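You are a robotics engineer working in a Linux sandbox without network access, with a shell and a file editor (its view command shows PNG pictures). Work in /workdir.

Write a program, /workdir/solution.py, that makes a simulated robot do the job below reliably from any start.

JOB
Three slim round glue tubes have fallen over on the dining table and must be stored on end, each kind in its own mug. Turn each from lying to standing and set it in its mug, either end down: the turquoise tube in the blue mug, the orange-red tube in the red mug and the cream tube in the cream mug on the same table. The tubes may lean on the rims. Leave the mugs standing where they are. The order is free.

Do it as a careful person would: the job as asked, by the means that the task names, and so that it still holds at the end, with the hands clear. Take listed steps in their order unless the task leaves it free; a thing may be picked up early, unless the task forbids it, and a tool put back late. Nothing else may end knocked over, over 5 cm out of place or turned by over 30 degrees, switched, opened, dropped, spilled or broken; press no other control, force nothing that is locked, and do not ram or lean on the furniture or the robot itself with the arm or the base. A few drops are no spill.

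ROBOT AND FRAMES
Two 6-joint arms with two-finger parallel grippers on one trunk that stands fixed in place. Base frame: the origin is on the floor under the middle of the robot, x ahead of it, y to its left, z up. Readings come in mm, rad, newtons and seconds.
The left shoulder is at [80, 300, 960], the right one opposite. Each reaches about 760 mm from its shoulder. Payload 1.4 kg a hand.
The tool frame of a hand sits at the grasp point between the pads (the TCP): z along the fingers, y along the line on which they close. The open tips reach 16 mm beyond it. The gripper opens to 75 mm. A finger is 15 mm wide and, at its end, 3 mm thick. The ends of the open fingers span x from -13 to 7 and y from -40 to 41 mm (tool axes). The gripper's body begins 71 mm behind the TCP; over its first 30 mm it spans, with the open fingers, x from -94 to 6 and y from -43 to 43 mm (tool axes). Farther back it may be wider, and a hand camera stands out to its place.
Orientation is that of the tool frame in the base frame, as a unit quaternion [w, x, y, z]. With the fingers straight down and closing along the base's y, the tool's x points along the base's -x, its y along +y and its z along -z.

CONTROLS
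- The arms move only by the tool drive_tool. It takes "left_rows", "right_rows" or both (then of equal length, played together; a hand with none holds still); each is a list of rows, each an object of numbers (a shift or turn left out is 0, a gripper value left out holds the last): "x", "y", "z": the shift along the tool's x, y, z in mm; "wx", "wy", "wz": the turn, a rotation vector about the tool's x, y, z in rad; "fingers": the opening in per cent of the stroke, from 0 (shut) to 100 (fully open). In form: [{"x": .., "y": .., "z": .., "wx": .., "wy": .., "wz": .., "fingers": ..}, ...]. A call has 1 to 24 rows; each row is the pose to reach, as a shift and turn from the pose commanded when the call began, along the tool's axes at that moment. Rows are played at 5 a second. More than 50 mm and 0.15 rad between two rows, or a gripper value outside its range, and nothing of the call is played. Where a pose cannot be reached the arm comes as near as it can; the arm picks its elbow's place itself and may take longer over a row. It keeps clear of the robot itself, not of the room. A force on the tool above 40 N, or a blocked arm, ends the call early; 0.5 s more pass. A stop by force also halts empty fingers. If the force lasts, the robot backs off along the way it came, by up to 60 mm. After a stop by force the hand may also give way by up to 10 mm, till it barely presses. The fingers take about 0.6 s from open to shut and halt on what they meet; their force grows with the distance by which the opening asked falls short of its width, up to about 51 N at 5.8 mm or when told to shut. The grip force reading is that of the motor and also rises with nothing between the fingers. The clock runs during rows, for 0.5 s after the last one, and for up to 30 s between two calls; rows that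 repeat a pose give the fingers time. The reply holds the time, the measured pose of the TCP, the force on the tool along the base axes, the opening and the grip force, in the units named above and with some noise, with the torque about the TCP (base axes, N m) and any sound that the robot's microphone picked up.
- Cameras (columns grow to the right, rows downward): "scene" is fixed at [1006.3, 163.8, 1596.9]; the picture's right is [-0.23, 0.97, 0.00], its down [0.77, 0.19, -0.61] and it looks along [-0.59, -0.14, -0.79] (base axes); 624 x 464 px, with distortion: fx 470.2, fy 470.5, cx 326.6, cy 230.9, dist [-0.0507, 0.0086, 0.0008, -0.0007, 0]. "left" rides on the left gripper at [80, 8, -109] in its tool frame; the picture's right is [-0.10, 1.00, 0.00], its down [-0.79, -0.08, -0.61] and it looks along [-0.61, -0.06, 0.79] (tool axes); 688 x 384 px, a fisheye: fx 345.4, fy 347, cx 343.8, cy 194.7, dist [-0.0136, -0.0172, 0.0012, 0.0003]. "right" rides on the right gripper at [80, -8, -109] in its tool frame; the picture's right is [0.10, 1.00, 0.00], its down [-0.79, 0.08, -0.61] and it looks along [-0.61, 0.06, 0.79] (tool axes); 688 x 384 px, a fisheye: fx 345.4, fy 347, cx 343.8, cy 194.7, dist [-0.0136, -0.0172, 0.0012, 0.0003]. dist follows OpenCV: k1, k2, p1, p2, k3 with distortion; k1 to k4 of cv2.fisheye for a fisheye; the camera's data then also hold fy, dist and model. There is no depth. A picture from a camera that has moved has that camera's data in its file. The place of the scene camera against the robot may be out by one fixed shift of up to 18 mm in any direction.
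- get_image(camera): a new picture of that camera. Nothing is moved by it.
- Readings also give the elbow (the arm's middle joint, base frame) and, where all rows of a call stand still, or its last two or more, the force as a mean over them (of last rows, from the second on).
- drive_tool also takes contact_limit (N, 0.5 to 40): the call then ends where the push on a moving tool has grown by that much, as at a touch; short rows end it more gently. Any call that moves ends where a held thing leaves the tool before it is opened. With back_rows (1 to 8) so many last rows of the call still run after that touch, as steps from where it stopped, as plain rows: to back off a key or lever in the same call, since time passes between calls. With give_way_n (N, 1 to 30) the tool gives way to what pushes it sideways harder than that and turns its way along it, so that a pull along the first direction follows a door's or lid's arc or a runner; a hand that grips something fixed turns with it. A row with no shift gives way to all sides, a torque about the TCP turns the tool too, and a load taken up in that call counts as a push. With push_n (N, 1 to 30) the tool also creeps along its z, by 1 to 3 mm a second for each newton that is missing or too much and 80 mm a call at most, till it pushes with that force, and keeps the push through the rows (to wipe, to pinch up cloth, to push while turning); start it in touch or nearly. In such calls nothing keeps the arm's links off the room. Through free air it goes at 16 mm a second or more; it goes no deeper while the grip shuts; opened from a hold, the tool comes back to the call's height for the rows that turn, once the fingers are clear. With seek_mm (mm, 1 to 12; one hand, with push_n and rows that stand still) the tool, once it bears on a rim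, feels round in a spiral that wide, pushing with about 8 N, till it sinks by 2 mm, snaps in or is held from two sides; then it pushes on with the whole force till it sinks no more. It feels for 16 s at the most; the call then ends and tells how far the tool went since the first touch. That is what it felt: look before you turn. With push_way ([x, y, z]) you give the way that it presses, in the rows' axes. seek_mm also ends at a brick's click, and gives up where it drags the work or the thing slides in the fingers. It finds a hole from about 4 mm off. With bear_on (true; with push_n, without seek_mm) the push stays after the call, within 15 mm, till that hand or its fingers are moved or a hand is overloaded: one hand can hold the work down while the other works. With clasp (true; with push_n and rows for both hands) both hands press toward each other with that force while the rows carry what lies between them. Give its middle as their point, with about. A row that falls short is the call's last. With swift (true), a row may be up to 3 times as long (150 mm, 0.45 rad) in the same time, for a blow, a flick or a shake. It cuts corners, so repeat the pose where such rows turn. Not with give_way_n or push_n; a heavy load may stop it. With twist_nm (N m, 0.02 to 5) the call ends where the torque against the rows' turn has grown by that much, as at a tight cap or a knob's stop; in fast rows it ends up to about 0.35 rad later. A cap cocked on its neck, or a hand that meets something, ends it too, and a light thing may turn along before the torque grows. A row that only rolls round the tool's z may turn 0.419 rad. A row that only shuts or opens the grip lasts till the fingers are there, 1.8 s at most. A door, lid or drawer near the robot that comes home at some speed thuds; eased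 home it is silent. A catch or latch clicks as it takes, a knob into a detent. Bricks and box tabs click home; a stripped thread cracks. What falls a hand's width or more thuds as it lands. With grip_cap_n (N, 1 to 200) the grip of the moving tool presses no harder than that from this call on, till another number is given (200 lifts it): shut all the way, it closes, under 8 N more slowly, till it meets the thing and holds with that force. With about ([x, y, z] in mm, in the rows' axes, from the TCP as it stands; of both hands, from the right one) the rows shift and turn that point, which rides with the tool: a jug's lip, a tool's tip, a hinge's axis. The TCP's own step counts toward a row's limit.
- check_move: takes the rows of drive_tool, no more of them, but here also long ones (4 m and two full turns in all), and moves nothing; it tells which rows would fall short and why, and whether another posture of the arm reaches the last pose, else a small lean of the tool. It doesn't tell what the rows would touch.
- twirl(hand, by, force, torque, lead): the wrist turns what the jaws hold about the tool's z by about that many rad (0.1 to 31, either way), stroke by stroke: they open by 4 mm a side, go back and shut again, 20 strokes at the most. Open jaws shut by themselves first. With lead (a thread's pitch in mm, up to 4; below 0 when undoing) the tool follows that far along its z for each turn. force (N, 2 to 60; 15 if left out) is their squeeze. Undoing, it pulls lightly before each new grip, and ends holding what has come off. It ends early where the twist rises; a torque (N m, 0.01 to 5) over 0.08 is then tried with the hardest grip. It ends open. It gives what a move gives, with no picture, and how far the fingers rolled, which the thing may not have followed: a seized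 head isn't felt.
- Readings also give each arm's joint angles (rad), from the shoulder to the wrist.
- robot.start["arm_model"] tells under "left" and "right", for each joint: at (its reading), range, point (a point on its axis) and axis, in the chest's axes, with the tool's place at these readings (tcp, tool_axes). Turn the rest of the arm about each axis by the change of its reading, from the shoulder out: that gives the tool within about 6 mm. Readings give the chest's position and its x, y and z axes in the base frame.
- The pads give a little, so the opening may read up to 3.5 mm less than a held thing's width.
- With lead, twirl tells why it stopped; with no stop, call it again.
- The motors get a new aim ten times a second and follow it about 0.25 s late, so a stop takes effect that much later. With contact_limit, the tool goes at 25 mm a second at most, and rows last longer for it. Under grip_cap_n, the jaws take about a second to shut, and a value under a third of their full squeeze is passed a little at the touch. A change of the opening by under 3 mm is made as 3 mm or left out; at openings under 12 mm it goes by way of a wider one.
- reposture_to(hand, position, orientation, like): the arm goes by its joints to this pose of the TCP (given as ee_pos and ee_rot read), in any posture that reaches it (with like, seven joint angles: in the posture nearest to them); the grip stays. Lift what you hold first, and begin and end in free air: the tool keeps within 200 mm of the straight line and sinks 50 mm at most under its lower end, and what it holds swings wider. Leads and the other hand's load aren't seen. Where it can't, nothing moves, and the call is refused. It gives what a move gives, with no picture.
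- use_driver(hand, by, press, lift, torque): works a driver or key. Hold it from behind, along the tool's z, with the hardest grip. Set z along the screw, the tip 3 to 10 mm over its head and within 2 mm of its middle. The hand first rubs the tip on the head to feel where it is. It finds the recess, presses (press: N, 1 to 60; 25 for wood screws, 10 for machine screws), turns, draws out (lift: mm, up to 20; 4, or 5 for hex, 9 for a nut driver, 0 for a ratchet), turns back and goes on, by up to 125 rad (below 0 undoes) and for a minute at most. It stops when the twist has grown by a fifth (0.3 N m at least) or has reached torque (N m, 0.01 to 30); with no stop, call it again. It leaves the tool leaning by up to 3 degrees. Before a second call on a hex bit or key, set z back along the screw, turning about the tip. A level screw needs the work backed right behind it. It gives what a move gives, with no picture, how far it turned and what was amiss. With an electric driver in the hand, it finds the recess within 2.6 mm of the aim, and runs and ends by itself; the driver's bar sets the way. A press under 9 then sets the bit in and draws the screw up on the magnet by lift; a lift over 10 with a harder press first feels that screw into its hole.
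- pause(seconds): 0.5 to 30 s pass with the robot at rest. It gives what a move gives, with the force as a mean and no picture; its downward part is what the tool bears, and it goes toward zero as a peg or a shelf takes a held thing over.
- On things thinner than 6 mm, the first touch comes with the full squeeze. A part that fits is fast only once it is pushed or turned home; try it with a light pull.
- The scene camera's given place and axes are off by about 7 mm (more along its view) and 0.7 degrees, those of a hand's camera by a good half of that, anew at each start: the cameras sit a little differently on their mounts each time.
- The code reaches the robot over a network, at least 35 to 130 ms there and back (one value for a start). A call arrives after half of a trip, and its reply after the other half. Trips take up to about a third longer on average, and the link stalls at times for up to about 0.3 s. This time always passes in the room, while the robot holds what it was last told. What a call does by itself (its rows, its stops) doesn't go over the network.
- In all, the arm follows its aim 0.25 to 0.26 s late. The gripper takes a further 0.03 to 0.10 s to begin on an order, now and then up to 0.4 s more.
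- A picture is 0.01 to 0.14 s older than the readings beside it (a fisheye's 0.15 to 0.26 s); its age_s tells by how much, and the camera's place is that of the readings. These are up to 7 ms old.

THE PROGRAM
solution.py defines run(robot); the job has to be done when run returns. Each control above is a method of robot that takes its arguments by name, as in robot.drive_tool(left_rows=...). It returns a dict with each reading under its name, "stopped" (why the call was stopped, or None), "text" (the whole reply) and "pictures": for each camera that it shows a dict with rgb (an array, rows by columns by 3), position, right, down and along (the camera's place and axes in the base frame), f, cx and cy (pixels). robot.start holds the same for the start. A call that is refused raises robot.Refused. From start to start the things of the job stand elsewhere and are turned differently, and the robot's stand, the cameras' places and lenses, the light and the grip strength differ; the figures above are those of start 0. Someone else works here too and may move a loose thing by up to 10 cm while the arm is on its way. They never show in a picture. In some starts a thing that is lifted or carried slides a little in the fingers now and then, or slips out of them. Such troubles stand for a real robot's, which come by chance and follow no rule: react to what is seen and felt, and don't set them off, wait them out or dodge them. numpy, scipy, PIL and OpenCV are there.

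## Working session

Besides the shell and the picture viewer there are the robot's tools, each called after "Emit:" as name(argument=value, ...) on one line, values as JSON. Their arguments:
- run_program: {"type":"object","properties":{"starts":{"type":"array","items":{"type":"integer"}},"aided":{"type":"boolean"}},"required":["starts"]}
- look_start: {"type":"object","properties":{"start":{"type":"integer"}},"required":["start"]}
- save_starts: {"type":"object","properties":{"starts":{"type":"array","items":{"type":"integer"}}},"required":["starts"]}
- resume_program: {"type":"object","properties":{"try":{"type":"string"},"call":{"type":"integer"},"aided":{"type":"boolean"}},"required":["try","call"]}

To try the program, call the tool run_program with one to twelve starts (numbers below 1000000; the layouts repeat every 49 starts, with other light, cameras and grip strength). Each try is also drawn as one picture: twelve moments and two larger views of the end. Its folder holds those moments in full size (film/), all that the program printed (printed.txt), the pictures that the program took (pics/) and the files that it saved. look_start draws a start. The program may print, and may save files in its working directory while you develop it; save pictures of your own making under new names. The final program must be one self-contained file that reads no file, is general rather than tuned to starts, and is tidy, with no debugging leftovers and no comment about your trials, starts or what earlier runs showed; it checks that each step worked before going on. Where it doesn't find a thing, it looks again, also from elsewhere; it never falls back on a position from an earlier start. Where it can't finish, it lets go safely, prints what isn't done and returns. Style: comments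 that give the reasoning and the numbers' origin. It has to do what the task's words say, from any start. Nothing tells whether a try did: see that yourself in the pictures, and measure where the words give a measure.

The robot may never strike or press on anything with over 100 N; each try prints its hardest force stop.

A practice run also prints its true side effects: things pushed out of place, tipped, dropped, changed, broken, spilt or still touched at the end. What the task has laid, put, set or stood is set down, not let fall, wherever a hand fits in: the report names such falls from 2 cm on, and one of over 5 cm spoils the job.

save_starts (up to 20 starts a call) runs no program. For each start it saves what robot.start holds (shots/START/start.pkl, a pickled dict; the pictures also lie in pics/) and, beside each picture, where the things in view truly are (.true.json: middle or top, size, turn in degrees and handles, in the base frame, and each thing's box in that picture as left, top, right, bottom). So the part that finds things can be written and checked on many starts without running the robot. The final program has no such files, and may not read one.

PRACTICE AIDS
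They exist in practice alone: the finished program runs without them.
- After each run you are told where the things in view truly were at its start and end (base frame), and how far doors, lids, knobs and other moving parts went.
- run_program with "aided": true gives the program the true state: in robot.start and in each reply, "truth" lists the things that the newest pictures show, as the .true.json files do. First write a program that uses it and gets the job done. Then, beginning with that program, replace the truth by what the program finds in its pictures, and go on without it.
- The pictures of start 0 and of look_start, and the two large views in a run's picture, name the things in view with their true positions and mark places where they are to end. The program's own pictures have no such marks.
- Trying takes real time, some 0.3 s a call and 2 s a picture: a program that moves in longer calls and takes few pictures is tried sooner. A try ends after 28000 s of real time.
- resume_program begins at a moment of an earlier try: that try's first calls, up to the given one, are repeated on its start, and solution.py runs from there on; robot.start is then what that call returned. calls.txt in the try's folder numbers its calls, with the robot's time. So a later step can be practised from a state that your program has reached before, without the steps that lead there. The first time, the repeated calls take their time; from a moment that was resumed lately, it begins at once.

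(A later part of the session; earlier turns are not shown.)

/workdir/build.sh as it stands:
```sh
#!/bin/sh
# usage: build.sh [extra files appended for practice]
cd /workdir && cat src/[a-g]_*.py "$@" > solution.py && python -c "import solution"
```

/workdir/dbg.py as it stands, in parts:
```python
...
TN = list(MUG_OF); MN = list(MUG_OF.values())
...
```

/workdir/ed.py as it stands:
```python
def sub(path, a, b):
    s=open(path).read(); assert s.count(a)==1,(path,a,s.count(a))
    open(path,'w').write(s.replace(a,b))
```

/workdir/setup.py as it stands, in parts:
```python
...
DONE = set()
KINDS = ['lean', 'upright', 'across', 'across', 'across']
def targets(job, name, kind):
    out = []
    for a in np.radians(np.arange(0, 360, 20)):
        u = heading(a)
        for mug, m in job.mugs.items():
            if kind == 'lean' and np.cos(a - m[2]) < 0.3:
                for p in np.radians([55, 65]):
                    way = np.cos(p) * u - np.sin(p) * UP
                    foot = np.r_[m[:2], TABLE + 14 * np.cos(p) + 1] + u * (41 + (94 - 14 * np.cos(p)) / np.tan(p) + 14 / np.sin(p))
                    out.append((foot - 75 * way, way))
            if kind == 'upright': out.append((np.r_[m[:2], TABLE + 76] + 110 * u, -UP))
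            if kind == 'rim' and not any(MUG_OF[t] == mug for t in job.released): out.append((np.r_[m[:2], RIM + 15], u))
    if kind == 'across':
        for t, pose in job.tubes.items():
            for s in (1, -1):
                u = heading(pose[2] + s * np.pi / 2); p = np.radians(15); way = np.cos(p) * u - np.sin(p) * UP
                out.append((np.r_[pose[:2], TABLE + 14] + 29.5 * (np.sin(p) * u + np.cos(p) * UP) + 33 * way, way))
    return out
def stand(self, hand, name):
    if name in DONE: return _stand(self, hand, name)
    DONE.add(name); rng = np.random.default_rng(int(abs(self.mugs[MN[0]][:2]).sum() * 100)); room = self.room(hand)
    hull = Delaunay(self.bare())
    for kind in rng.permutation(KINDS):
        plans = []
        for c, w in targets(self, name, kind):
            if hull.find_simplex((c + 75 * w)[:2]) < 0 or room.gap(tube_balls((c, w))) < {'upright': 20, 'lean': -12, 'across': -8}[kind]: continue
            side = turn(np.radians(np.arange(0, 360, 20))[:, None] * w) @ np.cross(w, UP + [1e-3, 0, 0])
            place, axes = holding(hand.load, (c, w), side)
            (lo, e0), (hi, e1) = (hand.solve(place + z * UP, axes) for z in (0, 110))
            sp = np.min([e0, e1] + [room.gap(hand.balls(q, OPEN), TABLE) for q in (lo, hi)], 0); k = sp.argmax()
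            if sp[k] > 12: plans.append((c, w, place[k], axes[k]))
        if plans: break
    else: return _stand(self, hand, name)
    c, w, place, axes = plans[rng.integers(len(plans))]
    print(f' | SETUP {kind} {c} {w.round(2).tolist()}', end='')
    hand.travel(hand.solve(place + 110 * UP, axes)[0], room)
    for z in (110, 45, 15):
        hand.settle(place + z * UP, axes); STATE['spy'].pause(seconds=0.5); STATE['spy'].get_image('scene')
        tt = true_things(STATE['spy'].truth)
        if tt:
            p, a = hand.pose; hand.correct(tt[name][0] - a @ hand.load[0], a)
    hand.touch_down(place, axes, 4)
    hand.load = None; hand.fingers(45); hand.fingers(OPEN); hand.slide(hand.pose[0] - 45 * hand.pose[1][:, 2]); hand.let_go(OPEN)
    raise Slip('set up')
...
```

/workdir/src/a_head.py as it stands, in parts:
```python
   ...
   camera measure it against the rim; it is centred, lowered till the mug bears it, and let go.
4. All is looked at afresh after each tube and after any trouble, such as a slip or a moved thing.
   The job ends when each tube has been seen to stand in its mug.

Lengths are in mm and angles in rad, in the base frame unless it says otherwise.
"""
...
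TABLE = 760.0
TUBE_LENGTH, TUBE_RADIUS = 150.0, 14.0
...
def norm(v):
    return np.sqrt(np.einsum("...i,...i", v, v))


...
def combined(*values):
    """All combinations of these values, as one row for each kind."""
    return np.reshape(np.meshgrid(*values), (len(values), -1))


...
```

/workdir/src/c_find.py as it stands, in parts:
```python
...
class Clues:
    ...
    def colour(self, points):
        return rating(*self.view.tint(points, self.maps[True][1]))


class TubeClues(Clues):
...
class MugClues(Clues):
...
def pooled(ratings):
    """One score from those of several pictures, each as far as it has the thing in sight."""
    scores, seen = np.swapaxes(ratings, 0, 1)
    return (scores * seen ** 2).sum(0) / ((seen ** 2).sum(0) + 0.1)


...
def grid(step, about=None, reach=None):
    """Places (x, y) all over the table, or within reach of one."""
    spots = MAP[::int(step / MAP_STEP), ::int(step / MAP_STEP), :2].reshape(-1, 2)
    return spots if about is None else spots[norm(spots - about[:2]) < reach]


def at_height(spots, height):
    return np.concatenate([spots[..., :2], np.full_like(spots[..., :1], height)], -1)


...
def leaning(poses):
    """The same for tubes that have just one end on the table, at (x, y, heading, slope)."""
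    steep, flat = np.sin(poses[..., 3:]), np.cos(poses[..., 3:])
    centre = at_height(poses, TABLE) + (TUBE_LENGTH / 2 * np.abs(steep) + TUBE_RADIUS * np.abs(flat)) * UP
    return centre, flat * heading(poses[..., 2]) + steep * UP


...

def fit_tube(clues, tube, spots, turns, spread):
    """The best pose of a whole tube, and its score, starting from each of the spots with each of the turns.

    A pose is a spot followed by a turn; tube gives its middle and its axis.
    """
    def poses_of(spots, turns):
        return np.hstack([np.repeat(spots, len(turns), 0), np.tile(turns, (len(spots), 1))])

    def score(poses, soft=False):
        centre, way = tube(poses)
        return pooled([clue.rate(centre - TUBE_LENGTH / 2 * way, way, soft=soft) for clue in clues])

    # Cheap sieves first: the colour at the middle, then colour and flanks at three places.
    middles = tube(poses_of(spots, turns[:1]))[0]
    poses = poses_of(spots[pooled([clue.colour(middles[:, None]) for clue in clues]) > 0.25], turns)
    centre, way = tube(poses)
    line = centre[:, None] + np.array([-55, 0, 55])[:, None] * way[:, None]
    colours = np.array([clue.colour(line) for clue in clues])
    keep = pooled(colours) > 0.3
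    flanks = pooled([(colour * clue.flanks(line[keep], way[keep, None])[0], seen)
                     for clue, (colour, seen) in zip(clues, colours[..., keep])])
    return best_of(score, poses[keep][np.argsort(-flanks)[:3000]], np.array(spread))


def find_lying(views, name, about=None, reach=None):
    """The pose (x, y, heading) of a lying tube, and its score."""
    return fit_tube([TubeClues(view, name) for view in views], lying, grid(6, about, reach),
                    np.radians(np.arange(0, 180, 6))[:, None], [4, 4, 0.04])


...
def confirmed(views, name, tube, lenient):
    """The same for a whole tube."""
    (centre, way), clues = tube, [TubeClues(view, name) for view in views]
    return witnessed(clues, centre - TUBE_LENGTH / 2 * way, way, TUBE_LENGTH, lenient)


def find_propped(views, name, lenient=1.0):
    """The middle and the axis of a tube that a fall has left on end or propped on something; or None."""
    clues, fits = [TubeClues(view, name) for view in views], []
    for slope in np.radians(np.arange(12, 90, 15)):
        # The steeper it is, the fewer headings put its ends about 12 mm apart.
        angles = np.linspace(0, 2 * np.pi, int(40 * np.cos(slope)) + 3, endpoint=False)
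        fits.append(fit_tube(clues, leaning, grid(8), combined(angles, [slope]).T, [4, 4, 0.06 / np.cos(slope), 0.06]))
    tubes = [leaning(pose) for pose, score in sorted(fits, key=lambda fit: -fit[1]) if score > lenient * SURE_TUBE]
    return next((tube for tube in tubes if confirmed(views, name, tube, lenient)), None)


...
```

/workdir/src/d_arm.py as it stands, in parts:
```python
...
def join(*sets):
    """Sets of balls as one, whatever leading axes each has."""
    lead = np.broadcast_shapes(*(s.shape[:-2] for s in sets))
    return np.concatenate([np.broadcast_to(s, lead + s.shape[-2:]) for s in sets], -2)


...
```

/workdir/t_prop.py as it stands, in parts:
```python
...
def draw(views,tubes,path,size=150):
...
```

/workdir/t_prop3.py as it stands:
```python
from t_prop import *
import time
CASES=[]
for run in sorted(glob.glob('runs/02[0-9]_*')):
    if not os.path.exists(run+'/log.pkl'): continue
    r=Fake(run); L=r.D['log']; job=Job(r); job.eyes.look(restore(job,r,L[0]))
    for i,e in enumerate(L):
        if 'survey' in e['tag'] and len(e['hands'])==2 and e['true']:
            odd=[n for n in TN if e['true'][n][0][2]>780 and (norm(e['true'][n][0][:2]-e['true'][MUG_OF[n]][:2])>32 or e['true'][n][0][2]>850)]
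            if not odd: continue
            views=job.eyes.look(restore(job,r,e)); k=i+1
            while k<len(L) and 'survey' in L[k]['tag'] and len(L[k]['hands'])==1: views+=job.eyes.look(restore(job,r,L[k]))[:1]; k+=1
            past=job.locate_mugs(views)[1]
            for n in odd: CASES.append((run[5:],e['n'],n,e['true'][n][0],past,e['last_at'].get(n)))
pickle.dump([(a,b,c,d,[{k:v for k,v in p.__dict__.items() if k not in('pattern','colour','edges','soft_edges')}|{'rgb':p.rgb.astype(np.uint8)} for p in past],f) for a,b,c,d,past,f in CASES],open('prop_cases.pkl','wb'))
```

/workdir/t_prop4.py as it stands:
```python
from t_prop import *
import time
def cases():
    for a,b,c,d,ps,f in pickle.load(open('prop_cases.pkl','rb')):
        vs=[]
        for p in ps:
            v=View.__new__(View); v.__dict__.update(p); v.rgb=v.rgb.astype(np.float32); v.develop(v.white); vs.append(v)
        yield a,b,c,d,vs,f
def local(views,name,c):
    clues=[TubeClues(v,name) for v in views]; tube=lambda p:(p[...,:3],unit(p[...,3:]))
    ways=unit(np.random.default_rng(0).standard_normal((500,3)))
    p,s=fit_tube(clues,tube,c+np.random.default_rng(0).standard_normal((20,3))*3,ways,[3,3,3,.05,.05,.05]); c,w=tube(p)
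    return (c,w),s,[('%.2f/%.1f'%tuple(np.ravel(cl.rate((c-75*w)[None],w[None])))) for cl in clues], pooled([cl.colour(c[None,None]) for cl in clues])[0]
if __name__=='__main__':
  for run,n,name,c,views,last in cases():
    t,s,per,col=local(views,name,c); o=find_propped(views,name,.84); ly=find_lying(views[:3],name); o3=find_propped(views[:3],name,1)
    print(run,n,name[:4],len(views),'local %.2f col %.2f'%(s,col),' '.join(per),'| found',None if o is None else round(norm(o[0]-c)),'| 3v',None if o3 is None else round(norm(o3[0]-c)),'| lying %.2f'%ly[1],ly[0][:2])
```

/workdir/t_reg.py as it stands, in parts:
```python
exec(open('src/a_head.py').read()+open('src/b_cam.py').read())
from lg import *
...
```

Emit:
run_program(starts=[202,204,205,206,207], aided=true)

```text
start 202: the program ran to its end; ended at 727 s after 482 calls; force stops 0; side effects: none; picture: runs/021_start202/film.png
truly, at the start (base frame, mm): glue tube middle [325.0, -120.0, 774.0], turned -90.0 degrees; mug middle [560.0, -1.0, 807.0], turned 27.0 degrees; glue tube middle [295.0, 0.0, 774.0], turned -90.0 degrees; mug middle [434.0, 195.0, 807.0], turned 95.0 degrees; glue tube middle [475.0, -200.0, 774.0], turned -90.0 degrees; mug middle [725.0, -223.0, 807.0], turned -118.0 degrees; mobile phone middle [460.0, 370.0, 765.0], turned -140.0 degrees
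truly, at the end (base frame, mm): glue tube middle [546.0, -9.0, 841.0], turned -43.0 degrees; mug middle [560.0, -1.0, 807.0], turned 27.0 degrees; glue tube middle [444.0, 173.0, 841.0], turned -173.0 degrees; mug middle [434.0, 195.0, 807.0], turned 95.0 degrees; glue tube middle [735.0, -203.0, 841.0], turned -162.0 degrees; mug middle [725.0, -223.0, 807.0], turned -118.0 degrees; mobile phone middle [460.0, 370.0, 765.0], turned -140.0 degrees
truly, parts that move: remote control channel button slides from 0 (shut) to 3 (open) mm: -0 at the start, -0 to -0 on the way, -0 at the end; remote control power button slides from 0 (shut) to 3 (open) mm: -0 at the start, -0 to -0 on the way, -0 at the end

take #8 r crea a-5 475,-201Trouble: the cream tube is not to be seen under the hand.

take #26 r crea a5 444,-264  td-1 | SETUP upright [ 486.7 -104.   836. ] [-0.0, -0.0, -1.0]  td-0Trouble: set up.
 [survey +4] | rescue #95 crea [ 486.8 -100.7  835.2] [-0.01, -0.02, 1.0] true [ 487. -101.  835.] [unreg r #104] | lay #109 470,-250  td+17
take #131 r crea a20 480,-264  td+7 | stand #148  e1 e2  td-6
take #183 r turq a15 324,-122  td-3 | SETUP lean [508.6 -66.7 834.9] [-0.21, -0.37, -0.91]  td-1Trouble: set up.
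 [survey +4] | rescue #247 turq [513.  -64.6 834.6] [0.19, 0.34, 0.92] true [515. -65. 834.] | lay #262 430,-90  td+2
take #283 r turq a15 432,-94  td-3 | stand #300  e2 e2  td-2
take #330 l oran a0 292,-1  td+0 | SETUP lean [383.5 132.8 834.9] [-0.32, -0.27, -0.91]  td-2Trouble: set up.
 [survey +4] | rescue #396 oran [383.4 132.7 833.2] [0.32, 0.32, 0.89] true [385. 133. 832.] | lay #409 330,90  td+7
take #433 l oran a15 337,87  td+1 | stand #450  [sight +1] e3 e2  td-4
end #482 t727 cpu 148

start 204: the program ran to its end; ended at 648 s after 474 calls; force stops 0; side effects: none; picture: runs/021_start204/film.png
truly, at the start (base frame, mm): glue tube middle [325.0, -170.0, 774.0], turned -90.0 degrees; mug middle [628.0, -69.0, 807.0], turned 98.0 degrees; glue tube middle [295.0, -50.0, 774.0], turned -90.0 degrees; mug middle [511.0, 105.0, 807.0], turned -75.0 degrees; glue tube middle [475.0, -250.0, 774.0], turned -90.0 degrees; mug middle [719.0, -225.0, 807.0], turned -174.0 degrees; mobile phone middle [460.0, 320.0, 765.0], turned -140.0 degrees
truly, at the end (base frame, mm): glue tube middle [637.0, -83.0, 841.0], turned -149.0 degrees; mug middle [628.0, -69.0, 807.0], turned 98.0 degrees; glue tube middle [514.0, 120.0, 841.0], turned -83.0 degrees; mug middle [511.0, 105.0, 807.0], turned -75.0 degrees; glue tube middle [745.0, -225.0, 841.0], turned 124.0 degrees; mug middle [719.0, -225.0, 807.0], turned -174.0 degrees; mobile phone middle [460.0, 320.0, 765.0], turned -140.0 degrees
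truly, parts that move: remote control channel button slides from 0 (shut) to 3 (open) mm: -0 at the start, -0 to -0 on the way, -0 at the end; remote control power button slides from 0 (shut) to 3 (open) mm: -0 at the start, -0 to -0 on the way, -0 at the end

take #8 r crea a-5 472,-250  td-1 | SETUP lean [ 593.5 -153.6  830.5] [-0.29, -0.5, -0.82]  td-2Trouble: set up.

take #49 r crea a-20 559,-206  td+1  STOP 64 stopped in row 5 (right hand): the held thing left the tool; the comma 0.0 Trouble: the tube has left the right hand.
 [survey +1]
take #77 r crea a-20 548,-204  td+1 | lay #93 550,-250  td-0
take #114 r crea a30 551,-251  td+1 | stand #131  e2 e3  td-1
take #164 r turq a15 324,-169  td-0 | SETUP upright [406.7  83.7 836. ] [-0.0, -0.0, -1.0]  td-1Trouble: set up.
 [survey +4] | rescue #231 turq [409.8  86.1 835.3] [-0.01, 0.02, 1.0] true [409.  85. 835.] [unreg l #240] | lay #246 510,-10  td+7
take #269 l turq a15 518,-3  td+2 | stand #287  e5 e2  td-2
take #319 l oran a5 295,-48  td+0 | SETUP upright [594.   50.2 836. ] [-0.0, -0.0, -1.0]  td-1Trouble: set up.
 [survey +4] | rescue #386 oran [600.3  52.5 835.2] [0.0, -0.02, 1.0] true [599.  52. 835.] [unreg l #391] [unreg l #395] | lay #401 410,30  td+6
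take #424 l oran a15 408,26  td+2 | stand #441  e3 e2  td-3
end #474 t648 cpu 111

start 205: the program ran to its end; ended at 773 s after 506 calls; force stops 0; side effects: none; picture: runs/021_start205/film.png
truly, at the start (base frame, mm): glue tube middle [375.0, -120.0, 774.0], turned -90.0 degrees; mug middle [649.0, 0.0, 807.0], turned 0.0 degrees; glue tube middle [345.0, 0.0, 774.0], turned -90.0 degrees; mug middle [552.0, 172.0, 807.0], turned 117.0 degrees; glue tube middle [525.0, -200.0, 774.0], turned -90.0 degrees; mug middle [767.0, -219.0, 807.0], turned -126.0 degrees; mobile phone middle [510.0, 370.0, 765.0], turned -140.0 degrees
truly, at the end (base frame, mm): glue tube middle [635.0, -2.0, 841.0], turned 38.0 degrees; mug middle [649.0, 0.0, 807.0], turned 0.0 degrees; glue tube middle [564.0, 151.0, 841.0], turned -106.0 degrees; mug middle [552.0, 172.0, 807.0], turned 117.0 degrees; glue tube middle [776.0, -205.0, 841.0], turned 178.0 degrees; mug middle [767.0, -219.0, 807.0], turned -126.0 degrees; mobile phone middle [510.0, 370.0, 765.0], turned -140.0 degrees
truly, parts that move: remote control channel button slides from 0 (shut) to 3 (open) mm: -0 at the start, -0 to -0 on the way, -0 at the end; remote control power button slides from 0 (shut) to 3 (open) mm: -0 at the start, -0 to -0 on the way, -0 at the end

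take #6 r crea a-10 525,-204  td-1 | lay #22 530,-210  td+1
take #43 r crea a10 537,-210  td+1 | SETUP upright [ 575.4 -100.   836. ] [-0.0, -0.0, -1.0]  td-2Trouble: set up.
 [survey +4] | rescue #111 crea [ 582.9 -101.7  835.1] [-0.0, -0.01, 1.0] true [582. -97. 835.] [unreg l #116] [unreg l #120] | lay #127 510,-10  td+8
take #150 r crea a-20 479,1Trouble: the cream tube is not where it was.

take #168 r crea a-10 436,-62  td+1 | stand #185  [sight +2] e5 [sight +1] e3  td-3
take #232 r turq a10 374,-150  td+0 | SETUP upright [ 685.5 -100.3  836. ] [-0.0, -0.0, -1.0]  td-0Trouble: set up.
 [survey +4] [BAD cream tube 999 #296] | rescue #296 turq [ 690.8 -106.   835.2] [-0.01, -0.02, 1.0] true [ 690. -102.  835.] [unreg r #301] [unreg r #305] | lay #311 530,-70  td+8 [survey +1]
take #341 r turq a15 543,-79  td+3 | stand #358  e2 e10 e3 e2  td-4
take #402 l oran a5 346,18  td+0 | SETUP upright [528.4  32.1 836. ] [-0.0, -0.0, -1.0]  td-1Trouble: set up.

take #443 l oran a15 460,62  td+5 | stand #460  e5 e4  td-8 [survey +2]
end #506 t773 cpu 160

start 206: the program ran to its end; ended at 770 s after 534 calls; force stops 0; side effects: none; picture: runs/021_start206/film.png
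truly, at the start (base frame, mm): glue tube middle [325.0, -170.0, 774.0], turned -90.0 degrees; mug middle [604.0, -61.0, 807.0], turned 45.0 degrees; glue tube middle [295.0, -50.0, 774.0], turned -90.0 degrees; mug middle [408.0, 161.0, 807.0], turned -175.0 degrees; glue tube middle [475.0, -250.0, 774.0], turned -90.0 degrees; mug middle [752.0, -219.0, 807.0], turned -127.0 degrees; mobile phone middle [460.0, 320.0, 765.0], turned -140.0 degrees
truly, at the end (base frame, mm): glue tube middle [596.0, -73.0, 841.0], turned -75.0 degrees; mug middle [604.0, -61.0, 807.0], turned 46.0 degrees; glue tube middle [429.0, 159.0, 841.0], turned -7.0 degrees; mug middle [408.0, 161.0, 807.0], turned -175.0 degrees; glue tube middle [769.0, -205.0, 841.0], turned -69.0 degrees; mug middle [752.0, -219.0, 807.0], turned -127.0 degrees; mobile phone middle [460.0, 320.0, 765.0], turned -140.0 degrees
truly, parts that move: remote control channel button slides from 0 (shut) to 3 (open) mm: -0 at the start, -0 to -0 on the way, -0 at the end; remote control power button slides from 0 (shut) to 3 (open) mm: -0 at the start, -0 to -0 on the way, -0 at the end

take #8 r crea a-5 471,-243Trouble: the cream tube is not where it was.

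take #24 r crea a-10 532,-216  td+0 | lay #39 530,-210  td+1
take #60 r crea a15 538,-209  td+3 | SETUP lean [ 528.  -117.3  830.5] [-0.44, -0.37, -0.82]  td-0Trouble: set up.
 [survey +4] | rescue #130 crea [ 511.1 -116.5  822.1] [0.53, 0.49, 0.69] true [ 512. -123.  821.] | lay #145 490,-10  td+10
take #166 r crea a-20 504,2  td+2  STOP 182 stopped in row 6 (right hand): the held thing left the tool; the comma 0.0 Trouble: the tube has left the right hand.

take #189 l crea a-10 468,45  td+0 | lay #207 430,-10  td+2
take #229 r crea a15 434,-9  td+6 | stand #247  e3 e1  td-7
take #282 r turq a15 324,-165  td+1 | SETUP lean [520.8 -67.9 834.9] [-0.42, 0.0, -0.91]  STOP 298 stopped in row 4 (right hand): the held thing left the tool; the comma 0.0 Trouble: the tube has left the right hand.

take #307 r turq a15 345,-158  td+1  STOP 322 stopped in row 5 (right hand): the held thing left the tool; the comma 0.0 Trouble: the tube has left the right hand.

take #332 r turq a15 338,-162  td+1 | stand #348  e1 e3  td-2
take #380 l oran a5 295,-47  td+2 | SETUP upright [531.4  25.7 836. ] [-0.0, -0.0, -1.0]  td-1Trouble: set up.
 [survey +4] | rescue #447 oran [528.8  30.2 835. ] [-0.0, 0.0, 1.0] true [533.  27. 835.] [unreg l #455] | lay #461 350,50  td+3
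take #484 l oran a15 346,55  td+1 | stand #501  e5 e4  td-3 [survey +1]
end #534 t770 cpu 149

start 207: the program ran to its end; ended at 536 s after 400 calls; force stops 0; side effects: none; picture: runs/021_start207/film.png
truly, at the start (base frame, mm): glue tube middle [325.0, -70.0, 774.0], turned -90.0 degrees; mug middle [577.0, 36.0, 807.0], turned -145.0 degrees; glue tube middle [295.0, 50.0, 774.0], turned -90.0 degrees; mug middle [456.0, 211.0, 807.0], turned 39.0 degrees; glue tube middle [475.0, -150.0, 774.0], turned -90.0 degrees; mug middle [709.0, -156.0, 807.0], turned -118.0 degrees; mobile phone middle [460.0, 420.0, 765.0], turned -140.0 degrees
truly, at the end (base frame, mm): glue tube middle [594.0, 51.0, 841.0], turned -85.0 degrees; mug middle [577.0, 36.0, 807.0], turned -145.0 degrees; glue tube middle [444.0, 202.0, 841.0], turned 94.0 degrees; mug middle [456.0, 211.0, 807.0], turned 39.0 degrees; glue tube middle [717.0, -142.0, 841.0], turned -81.0 degrees; mug middle [709.0, -156.0, 807.0], turned -118.0 degrees; mobile phone middle [460.0, 420.0, 765.0], turned -140.0 degrees
truly, parts that move: remote control channel button slides from 0 (shut) to 3 (open) mm: -0 at the start, -0 to -0 on the way, -0 at the end; remote control power button slides from 0 (shut) to 3 (open) mm: -0 at the start, -0 to -0 on the way, -0 at the end

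take #8 r crea a-5 472,-154  td-0 | stand #24  e1 e9  td-13
take #59 r turq a15 325,-73  td+1  STOP 74 stopped in row 5 (right hand): the held thing left the tool; the comma 0.0 Trouble: the tube has left the right hand.

take #85 l turq a15 358,-164  td+4 | SETUP upright [ 612.  -107.2  836. ] [-0.0, -0.0, -1.0]  td-0Trouble: set up.

take #134 r turq a-20 539,-95  td+1 | lay #150 530,-110  td+1
take #171 r turq a15 530,-113  td+0 | stand #188  e0 e4  td-1
take #221 l oran a15 296,47  td+0  STOP 236 stopped in row 5 (left hand): the held thing left the tool; the comman 0.0 Trouble: the tube has left the left hand.

take #247 l oran a15 309,30  td+1 | SETUP lean [393.  152.7 834.9] [-0.32, -0.27, -0.91]  td-3Trouble: set up.

take #289 l oran a0 390,44  td-1 | lay #304 390,50  td+2
take #324 r oran a15 393,46  td+1  STOP 341 stopped in row 6 (right hand): the held thing left the tool; the comma 0.0 Trouble: the tube has left the right hand.
  REACH 345 n: row 5 (row 5: the arm would meet the other arm; short by 10.0 mm an
take #352 r oran a15 389,42  td+2 | stand #368  e2 e5  td-3
end #400 t536 cpu 83
```

```bash
cd /workdir && python - <<'E'
from ed import sub
sub('setup.py','''KINDS = ['lean', 'upright', 'across', 'across', 'across']''','''KINDS = ['across']''')
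sub('setup.py','''p = np.radians(15)''','''p = np.radians(19)''')
sub('setup.py','''+ 33 * way''','''+ 10 * way''')
sub('setup.py','''if sp[k] > 12:''','''if sp[k] > -3:''')
sub('setup.py','''if hull.find_simplex((c + 75 * w)[:2]) < 0 or''','''if hull.find_simplex((c + 75 * w)[:2]) < 0 or (c + 75 * w)[0] < 290 or''')
E
./build.sh dbg.py setup.py
```

```text
(no output)
```

Emit:
run_program(starts=[208,209,210], aided=true)

```text
start 208: the program ran to its end; ended at 736 s after 430 calls; force stops 0; side effects: glue stick on the floor; picture: runs/022_start208/film.png
truly, at the start (base frame, mm): glue tube middle [325.0, -170.0, 774.0], turned -90.0 degrees; mug middle [610.0, -38.0, 807.0], turned -87.0 degrees; glue tube middle [295.0, -50.0, 774.0], turned -90.0 degrees; mug middle [484.0, 134.0, 807.0], turned 119.0 degrees; glue tube middle [475.0, -250.0, 774.0], turned -90.0 degrees; mug middle [745.0, -224.0, 807.0], turned -174.0 degrees; mobile phone middle [460.0, 320.0, 765.0], turned -140.0 degrees
truly, at the end (base frame, mm): glue tube middle [615.0, -21.0, 841.0], turned -71.0 degrees; mug middle [610.0, -38.0, 807.0], turned -87.0 degrees; glue tube middle [191.0, -1031.0, 14.0], turned -165.0 degrees; mug middle [484.0, 134.0, 807.0], turned 119.0 degrees; glue tube middle [765.0, -223.0, 841.0], turned -18.0 degrees; mug middle [745.0, -224.0, 807.0], turned -174.0 degrees; mobile phone middle [460.0, 320.0, 765.0], turned -140.0 degrees
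truly, parts that move: remote control channel button slides from 0 (shut) to 3 (open) mm: -0 at the start, -0 to -0 on the way, -0 at the end; remote control power button slides from 0 (shut) to 3 (open) mm: -0 at the start, -0 to -0 on the way, -0 at the end

take #8 r crea a-5 474,-252Trouble: the cream tube is not where it was.

take #24 r crea a-10 505,-157  td-1 | lay #40 510,-150  td-1
take #61 r crea a10 507,-146  td+0 | SETUP across [297.7 -70.  798.6] [-0.01, -0.95, -0.33]  td-5Trouble: set up.
 [survey +4] [BAD cream tube 999 #127]
take #128 r turq a15 327,-171  td+1 | SETUP across [297.6 -72.  798.6] [-0.01, -0.95, -0.33]  td-10Trouble: set up.
 [survey +4] [BAD orange-red tube 999 #189] [BAD cream tube 999 #189]
take #190 r turq a15 308,-74Trouble: something is in the way of the right hand.
 [survey +4] [BAD orange-red tube 999 #231]
take #231 r crea a0 250,-76  td-1 | lay #247 250,10  td+0 [survey +4] [BAD orange-red tube 999 #286]
take #288 r crea a10 250,11  td+4 | stand #306  e2 e1  td-2 [survey +4] [BAD orange-red tube 999 #359]
take #360 r turq a15 308,-74  td+3 | stand #377  e3 e2  td-3 [survey +4] [BAD orange-red tube 999 #430]Not done: the orange-red tube was not seen to stand in the red mug.

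end #430 t736 cpu 241

start 209: the program ran to its end; ended at 853 s after 561 calls; force stops 0; side effects: none; picture: runs/022_start209/film.png
truly, at the start (base frame, mm): glue tube middle [325.0, -70.0, 774.0], turned -90.0 degrees; mug middle [581.0, 7.0, 807.0], turned 132.0 degrees; glue tube middle [295.0, 50.0, 774.0], turned -90.0 degrees; mug middle [541.0, 153.0, 807.0], turned 171.0 degrees; glue tube middle [475.0, -150.0, 774.0], turned -90.0 degrees; mug middle [748.0, -134.0, 807.0], turned -98.0 degrees; mobile phone middle [460.0, 420.0, 765.0], turned -140.0 degrees
truly, at the end (base frame, mm): glue tube middle [602.0, -5.0, 841.0], turned 133.0 degrees; mug middle [581.0, 7.0, 807.0], turned 132.0 degrees; glue tube middle [560.0, 149.0, 841.0], turned -149.0 degrees; mug middle [541.0, 153.0, 807.0], turned 171.0 degrees; glue tube middle [756.0, -118.0, 841.0], turned -6.0 degrees; mug middle [748.0, -134.0, 807.0], turned -98.0 degrees; mobile phone middle [460.0, 420.0, 765.0], turned -140.0 degrees
truly, parts that move: remote control channel button slides from 0 (shut) to 3 (open) mm: -0 at the start, -0 to -0 on the way, -0 at the end; remote control power button slides from 0 (shut) to 3 (open) mm: -0 at the start, -0 to -0 on the way, -0 at the end
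 [survey +2]
take #18 r crea a-10 477,-146  td+3  STOP 35 stopped in row 4 (right hand): the held thing left the tool; the comma 2.4 Trouble: the tube has left the right hand.

take #45 r crea a-20 479,-90  td-3 | lay #61 490,-110  td+1
take #82 r crea a5 493,-112  td-2 | SETUP across [320.4 -85.9 798.6] [-0.03, -0.95, -0.33]  td-5Trouble: set up.
 [survey +4] [BAD cream tube 999 #149] | rescue #149 crea [325.5 -89.9 796. ] [0.01, 0.95, 0.3] true [322. -91. 796.] | lay #163 530,-110  td+4  REACH 178 n: row 1 (row 1: joint 4 at its end (1 is at the shoulder); short by 1 [BAD red mug 12 #184]
take #186 r crea a15 541,-109  td-1 | stand #203  e4 e1 e3  td-6
take #244 r turq a15 321,-67  td+6 | SETUP across [297.4  32.1 798.6] [0.01, -0.95, -0.33]  td+1Trouble: set up.
 [survey +4] [BAD turquoise tube 999 #309] | rescue #309 turq [307.7  12.7 793.2] [-0.06, 0.96, 0.26] true [304.  10. 792.] | lay #323 450,-30  td+4
take #343 r turq a-10 450,-26  td-0 | lay #361 450,-30  td-2
take #382 r turq a10 453,-33  td+1 | stand #399  e4 e2  td-5
take #433 l oran a15 298,49  td+1  STOP 449 stopped in row 5 (left hand): the held thing left the tool; the comman 0.0 Trouble: the tube has left the left hand.

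take #460 l oran a15 291,57  td+0  STOP 476 stopped in row 6 (left hand): the held thing left the tool; the comman 0.7 Trouble: the tube has left the left hand.

take #488 l oran a15 293,56  td+1Trouble: the tube has left the left hand.

take #514 l oran a-5 345,71  td-0 | stand #531  e2 e5  td-8
end #561 t853 cpu 181

start 210: the program ran to its end; ended at 740 s after 505 calls; force stops 0; side effects: none; picture: runs/022_start210/film.png
truly, at the start (base frame, mm): glue tube middle [375.0, -170.0, 774.0], turned -90.0 degrees; mug middle [646.0, -96.0, 807.0], turned 29.0 degrees; glue tube middle [345.0, -50.0, 774.0], turned -90.0 degrees; mug middle [572.0, 127.0, 807.0], turned 41.0 degrees; glue tube middle [525.0, -250.0, 774.0], turned -90.0 degrees; mug middle [808.0, -194.0, 807.0], turned -176.0 degrees; mobile phone middle [510.0, 320.0, 765.0], turned -140.0 degrees
truly, at the end (base frame, mm): glue tube middle [634.0, -104.0, 841.0], turned 155.0 degrees; mug middle [646.0, -96.0, 807.0], turned 29.0 degrees; glue tube middle [560.0, 114.0, 841.0], turned -103.0 degrees; mug middle [572.0, 127.0, 807.0], turned 41.0 degrees; glue tube middle [812.0, -194.0, 840.0], turned -35.0 degrees; mug middle [808.0, -194.0, 807.0], turned -176.0 degrees; mobile phone middle [510.0, 320.0, 765.0], turned -140.0 degrees
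truly, parts that move: remote control channel button slides from 0 (shut) to 3 (open) mm: -0 at the start, -0 to -0 on the way, -0 at the end; remote control power button slides from 0 (shut) to 3 (open) mm: -0 at the start, -0 to -0 on the way, -0 at the end

take #6 r crea a-10 527,-248  td-1 | lay #21 530,-230  td-1
take #43 r crea a10 530,-231  td-2  STOP 59 stopped in row 6 (right hand): the held thing left the tool; the comma 0.0 Trouble: the tube has left the right hand.

take #73 r crea a10 523,-227Trouble: the cream tube is not where it was.

take #93 r crea a10 500,-156  td-1 | SETUP across [ 380.1 -187.9  798.6] [0.01, -0.95, -0.33]  td-6Trouble: set up.
 [survey +4] [BAD cream tube 999 #164] | rescue #164 crea [ 384.6 -208.9  792.5] [-0.01, 0.97, 0.25] true [ 382. -210.  792.] | lay #178 590,-230  td+6 [survey +1]
take #204 r crea a-20 591,-215  td-2 | lay #221 550,-190  td-1 [survey +1]
take #249 r crea a10 550,-184  td-1 | stand #266  e1 e3  td-5
take #301 r turq a15 378,-171  td+2 | SETUP across [347.8 -68.8 798.6] [0.01, -0.95, -0.33]  td-3Trouble: set up.
 [survey +4] [BAD turquoise tube 999 #367] | rescue #367 turq [356.8 -98.8 791.2] [-0.0, 0.97, 0.23] true [ 354. -101.  791.] | lay #379 510,-150  td+4
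take #402 r turq a10 510,-149  td-0 | stand #418  e3 e3  td-4
take #451 l oran a-5 348,-52  td+2 | stand #469  e5 e2 e1  td-3
end #505 t740 cpu 144
```

```bash
cd /workdir && export OMP_NUM_THREADS=1 OPENBLAS_NUM_THREADS=1 && sed -i "s#runs/02\[0-9\]_\*#runs/022_*#" t_prop3.py && python t_prop3.py && cat > t_prop7.py <<'E'
from t_prop4 import *
for i,(run,n,name,c,views,last) in enumerate(cases()):
    t,s,per,col=local(views,name,c); print(run,n,name[:4],len(views),c,'local %.2f col %.2f'%(s,col),t[0],' '.join(per))
    if i==0: draw(views,[t],'v/prop.png')
E
python t_prop7.py
```

```text
022_start208 103 crea 7 [297. -75. 795.] local 0.39 col 0.83 [300.3 -75.1 797.3] 0.16/1.0 0.46/1.0 0.55/1.0 0.00/0.0 0.01/0.2 0.46/1.0 0.00/0.0
022_start209 125 crea 7 [322. -91. 796.] local 0.43 col 0.88 [325.7 -89.  795.8] 0.36/1.0 0.60/1.0 0.52/1.0 0.28/0.5 0.37/0.6 0.15/0.6 0.00/0.0
022_start209 289 turq 7 [304.  10. 792.] local 0.65 col 0.97 [307.6  12.4 792.4] 0.61/1.0 0.57/1.0 0.78/1.0 0.69/1.0 0.70/1.0 0.05/0.2 0.56/0.6
022_start210 138 crea 7 [ 382. -210.  792.] local 0.46 col 0.90 [ 384.4 -208.5  792.3] 0.12/0.8 0.55/0.7 0.48/1.0 0.63/1.0 0.55/0.8 0.45/0.8 0.00/0.0
022_start210 345 turq 7 [ 354. -101.  791.] local 0.62 col 0.98 [ 356.7 -101.1  790.4] 0.49/1.0 0.68/1.0 0.61/1.0 0.77/1.0 0.77/1.0 0.39/0.8 0.59/0.6
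```

View /workdir/v/prop.png

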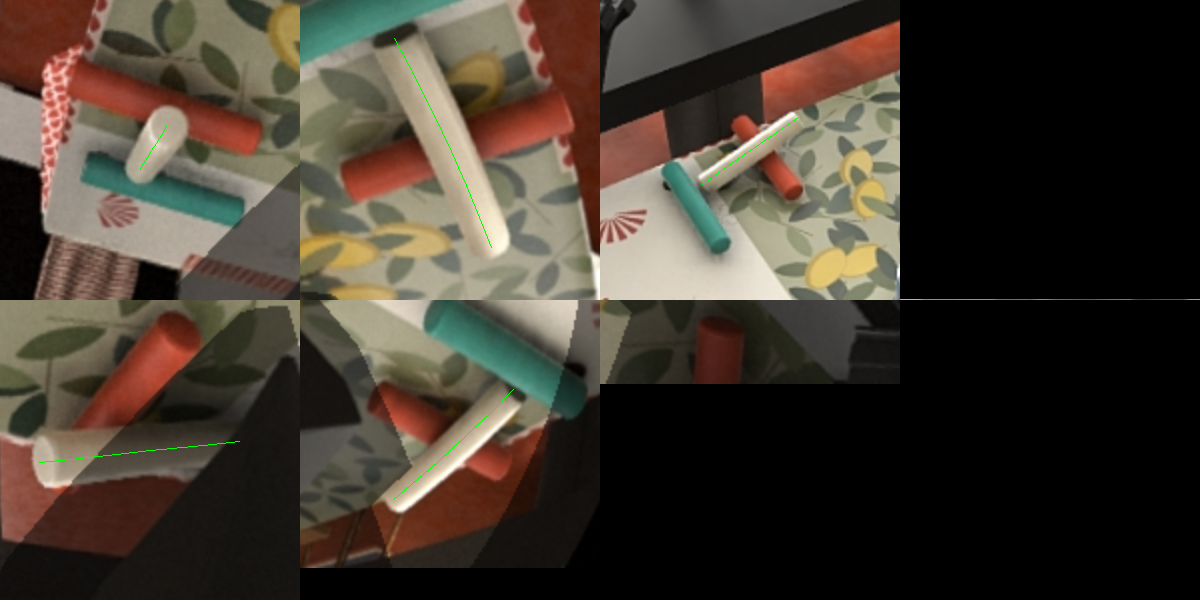

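```bash
cd /workdir && export OMP_NUM_THREADS=1 OPENBLAS_NUM_THREADS=1 && cat > t_prop8.py <<'E'
from t_prop4 import *
for i,(run,n,name,c,views,last) in enumerate(cases()):
  if name[0]=='c':
    clues = [TubeClues(view, name) for view in views]
    for step in ((15,),(11,))[int(sys.argv[1])]:
        fits=[]
        for slope in np.radians(np.arange(12, 90, step)):
            angles = np.linspace(0, 2 * np.pi, int(40 * np.cos(slope)) + 3, endpoint=False)
            fits.append(fit_tube(clues, leaning, grid(8), combined(angles, [slope]).T, [4, 4, 0.06 / np.cos(slope), 0.06]))
        print(run,step,' '.join('%.2f%s%s'%(v,'*' if norm(leaning(p)[0]-c)<12 else '','w' if confirmed(views,name,leaning(p),.84) else '') for p,v in fits),flush=True)
E
python t_prop8.py 0 > o0 & python t_prop8.py 1 > o1; wait; cat o0 o1
```

```text
022_start208 15 0.32 0.40 0.41 0.23w 0.23w 0.22w
022_start209 15 0.42*w 0.29 0.18 0.18w 0.18w 0.18w
022_start210 15 0.45*w 0.44*w 0.38 0.24w 0.20w 0.20w
022_start208 11 0.32 0.43 0.45 0.38 0.22w 0.23w 0.23w 0.19w
022_start209 11 0.42*w 0.43*w 0.27w 0.18w 0.18w 0.19w 0.18w 0.16
022_start210 11 0.45*w 0.44*w 0.22 0.37 0.24w 0.19w 0.21w 0.17w
```

```bash
cd /workdir && export OMP_NUM_THREADS=1 OPENBLAS_NUM_THREADS=1 && sed -i "s#runs/022_\*#runs/02[0-2]_*#" t_prop3.py && python t_prop3.py && cat > t_prop8.py <<'E'
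from t_prop4 import *
for i,(run,n,name,c,views,last) in enumerate(cases()):
  if len(views)==7 and i%2==int(sys.argv[1]):
    clues = [TubeClues(view, name) for view in views]
    fits=[]
    for slope in np.radians(np.arange(12, 90, 11)):
        angles = np.linspace(0, 2 * np.pi, int(40 * np.cos(slope)) + 3, endpoint=False)
        spots = grid(8); middles = at_height(spots, TABLE + TUBE_LENGTH / 2 * np.sin(slope) + TUBE_RADIUS * np.cos(slope))
        spots = spots[np.sum([clue.colour(middles[:, None])[0] > 0.25 for clue in clues], 0) >= 2]
        fits.append(fit_tube(clues, leaning, spots, combined(angles, [slope]).T, [4, 4, 0.06 / np.cos(slope), 0.06]))
    print(run,n,name[:4],' '.join('%.2f%s%s'%(v,'*' if norm(leaning(p)[0]-c)<12 else '','w' if confirmed(views,name,leaning(p),.84) else '') for p,v in fits),flush=True)
E
python t_prop8.py 0 > o0 & python t_prop8.py 1 > o1; wait; cat o0 o1 | sort
```

```text
020_start201 212 turq 0.22 0.25*w 0.53*w 0.53*w 0.53*w 0.54*w 0.54*w 0.54*w
020_start201 364 oran 0.36w 0.38w 0.56*w 0.57*w 0.56*w 0.19w 0.18w 0.16w
020_start201 51 crea 0.23 0.29 0.44*w 0.45*w 0.46*w 0.45*w 0.45*w 0.28*w
020_start202 158 crea 0.32 0.31 0.33w 0.35*w 0.46*w 0.49*w 0.49*w 0.25
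020_start202 158 turq 0.19 0.22 0.46*w 0.51*w 0.57*w 0.57*w 0.56*w 0.27*w
020_start202 50 crea 0.26 0.34 0.37*w 0.48*w 0.51*w 0.51*w 0.49*w 0.34*w
020_start202 90 crea 0.26w 0.40 0.39 0.49*w 0.50*w 0.50*w 0.50*w 0.25*
020_start203 202 turq 0.22w 0.19 0.34*w 0.52*w 0.63*w 0.64*w 0.64*w 0.64*w
020_start203 355 oran 0.25w 0.24w 0.53*w 0.54*w 0.54*w 0.54*w 0.13w 0.13
020_start203 51 crea 0.30 0.23 0.31*w 0.40*w 0.44*w 0.44*w 0.44*w 0.26*w
020_start204 257 turq 0.34 0.34 0.46 0.59*w 0.61*w 0.61*w 0.61*w 0.43*w
020_start204 309 turq 0.21 0.23w 0.26w 0.66*w 0.68*w 0.68*w 0.68*w 0.25*w
020_start204 51 crea 0.23w 0.24w 0.31w 0.36*w 0.40*w 0.41*w 0.40*w 0.20
021_start202 225 turq 0.18 0.20 0.36*w 0.64*w 0.64*w 0.64*w 0.64*w 0.38*w
021_start202 374 oran 0.28 0.33w 0.37*w 0.49*w 0.50*w 0.50*w 0.50*w 0.15
021_start202 69 crea 0.24 0.36 0.21w 0.44*w 0.44*w 0.50*w 0.51*w 0.50*w
021_start204 207 turq 0.20 0.19 0.25* 0.33*w 0.50*w 0.50*w 0.50*w 0.50*w
021_start204 364 oran 0.28w 0.27w 0.29*w 0.31w 0.63*w 0.63*w 0.64*w 0.64*w
021_start205 274 turq 0.13 0.39*w 0.41*w 0.48*w 0.45*w 0.49*w 0.49*w 0.49*w
021_start205 85 crea 0.19 0.18w 0.19w 0.24w 0.24w 0.25w 0.44*w 0.44*w
021_start206 104 crea 0.27w 0.46*w 0.46*w 0.46*w 0.46*w 0.30*w 0.24w 0.14w
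021_start206 425 oran 0.24 0.23 0.20 0.21*w 0.63*w 0.63*w 0.63*w 0.63*w
022_start208 103 crea 0.37*w 0.39*w 0.28 0.30 0.22w 0.23w 0.23w 0.15
022_start209 125 crea 0.43*w 0.43*w 0.27w 0.18w 0.18w 0.19w 0.18w 0.16
022_start209 289 turq 0.62*w 0.62*w 0.60*w 0.22w 0.25w 0.20w 0.36w -0.02
022_start210 138 crea 0.45*w 0.44*w 0.26w 0.22w 0.24w 0.20w 0.21w 0.17w
022_start210 345 turq 0.60*w 0.60*w 0.57*w 0.14 0.13 0.09 0.08 0.03
```

```bash
cd /workdir && export OMP_NUM_THREADS=1 OPENBLAS_NUM_THREADS=1 && python - <<'E'
from ed import sub
sub('src/c_find.py','''def fit_tube(clues, tube, spots, turns, spread):
    """The best pose of a whole tube, and its score, starting from each of the spots with each of the turns.

    A pose is a spot followed by a turn; tube gives its middle and its axis.
    """
''','''def fit_tube(clues, tube, spots, turns, spread, witnesses=1):
    """The best pose of a whole tube, and its score, starting from each of the spots with each of the turns.

    A pose is a spot followed by a turn; tube gives the middle and the axis that belong to it.
    Only spots are tried at which so many pictures have the tube's colour.
    """
''')
sub('src/c_find.py','''    def poses_of(spots, turns):
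        return np.hstack([np.repeat(spots, len(turns), 0), np.tile(turns, (len(spots), 1))])
''','''    def poses_of(where, how):
        return np.hstack([np.repeat(where, len(how), 0), np.tile(how, (len(where), 1))])
''')
sub('src/c_find.py','''    poses = poses_of(spots[pooled([clue.colour(middles[:, None]) for clue in clues]) > 0.25], turns)
''','''    colours = np.array([clue.colour(middles[:, None]) for clue in clues])
    poses = poses_of(spots[(pooled(colours) > 0.25) & ((colours[:, 0] > 0.25).sum(0) >= witnesses)], turns)
''')
sub('src/c_find.py','''    for slope in np.radians(np.arange(12, 90, 15)):
        # The steeper it is, the fewer headings put its ends about 12 mm apart.
        angles = np.linspace(0, 2 * np.pi, int(40 * np.cos(slope)) + 3, endpoint=False)
        fits.append(fit_tube(clues, leaning, grid(8), combined(angles, [slope]).T, [4, 4, 0.06 / np.cos(slope), 0.06]))
''','''    for slope in np.radians(np.arange(12, 90, 11)):
        # From one try to the next the ends move by about 12 mm; a steep tube takes fewer headings for that.
        turns = combined(np.linspace(0, 2 * np.pi, int(40 * np.cos(slope)) + 3, endpoint=False), [slope]).T
        fits.append(fit_tube(clues, leaning, grid(8), turns, [4, 4, 0.06 / np.cos(slope), 0.06], witnesses=2))
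''')
sub('src/c_find.py','''def find_propped(views, name, lenient=1.0):''','''def find_propped(views, name, lenient):''')
sub('src/a_head.py','''4. All is looked at afresh after each tube and after any trouble, such as a slip or a moved thing.
   The job ends when each tube has been seen to stand in its mug.
''','''4. All is looked at afresh after each tube and after any trouble, such as a slip or a moved thing.
   A tube that a slip has left propped up is laid flat again. The job ends when each tube has been
   seen to stand in its mug.
''')
E
./build.sh; awk 'length>120{print FILENAME": "FNR}' src/*.py; cat > t_same.py <<'E'
from t_prop4 import *
import good_v2, time
worst=0
for i,(run,n,name,c,views,last) in enumerate(cases()):
  if len(views)==7 and i%2==int(sys.argv[1]):
    t0=time.time(); o=find_propped(views,name,.84); print(run[-3:],name[:4],None if o is None else round(norm(o[0]-c)),'%.0fs'%(time.time()-t0),end=' | ')
    if i<10:
      for m in TN:
        a,b=find_lying(views[:3],m),good_v2.find_lying(views[:3],m); worst=max(worst,norm(a[0]-b[0]),abs(a[1]-b[1]))
print('\nworst diff',worst)
# degenerate inputs: nothing of the colour anywhere, nothing in sight
v=[copy.copy(x) for x in views[:3]]
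for x in v: x.depth=x.depth*0
print(find_propped(v,TN[0],.84),find_lying(v,TN[0]),find_lying(v,TN[0],np.array([5000.,0]),20))
E
python t_same.py 0 > o0 2>&1 & python t_same.py 1 > o1 2>&1; wait; cat o0 o1
```

```text
201 crea 7 15s | 201 oran 4 7s | 202 crea 2 16s | 202 crea 2 16s | 203 turq 1 5s | 204 crea 2 15s | 204 turq 2 4s | 202 turq 2 5s | 204 turq 1 4s | 205 crea 5 13s | 206 crea 7 15s | 208 crea 4 15s | 209 turq 5 4s | 210 turq 4 4s | 
worst diff 0
None (array([0., 0., 0.]), -1.0) (array([0., 0., 0.]), -1.0)
201 turq 4 5s | 202 crea 1 16s | 202 turq 1 5s | 203 crea 2 14s | 203 oran 3 7s | 204 turq 2 4s | 202 crea 0 13s | 202 oran 2 7s | 204 oran 1 6s | 205 turq 4 5s | 206 oran 5 7s | 209 crea 4 15s | 210 crea 3 15s | 
worst diff 0
None (array([0., 0., 0.]), -1.0) (array([0., 0., 0.]), -1.0)
```

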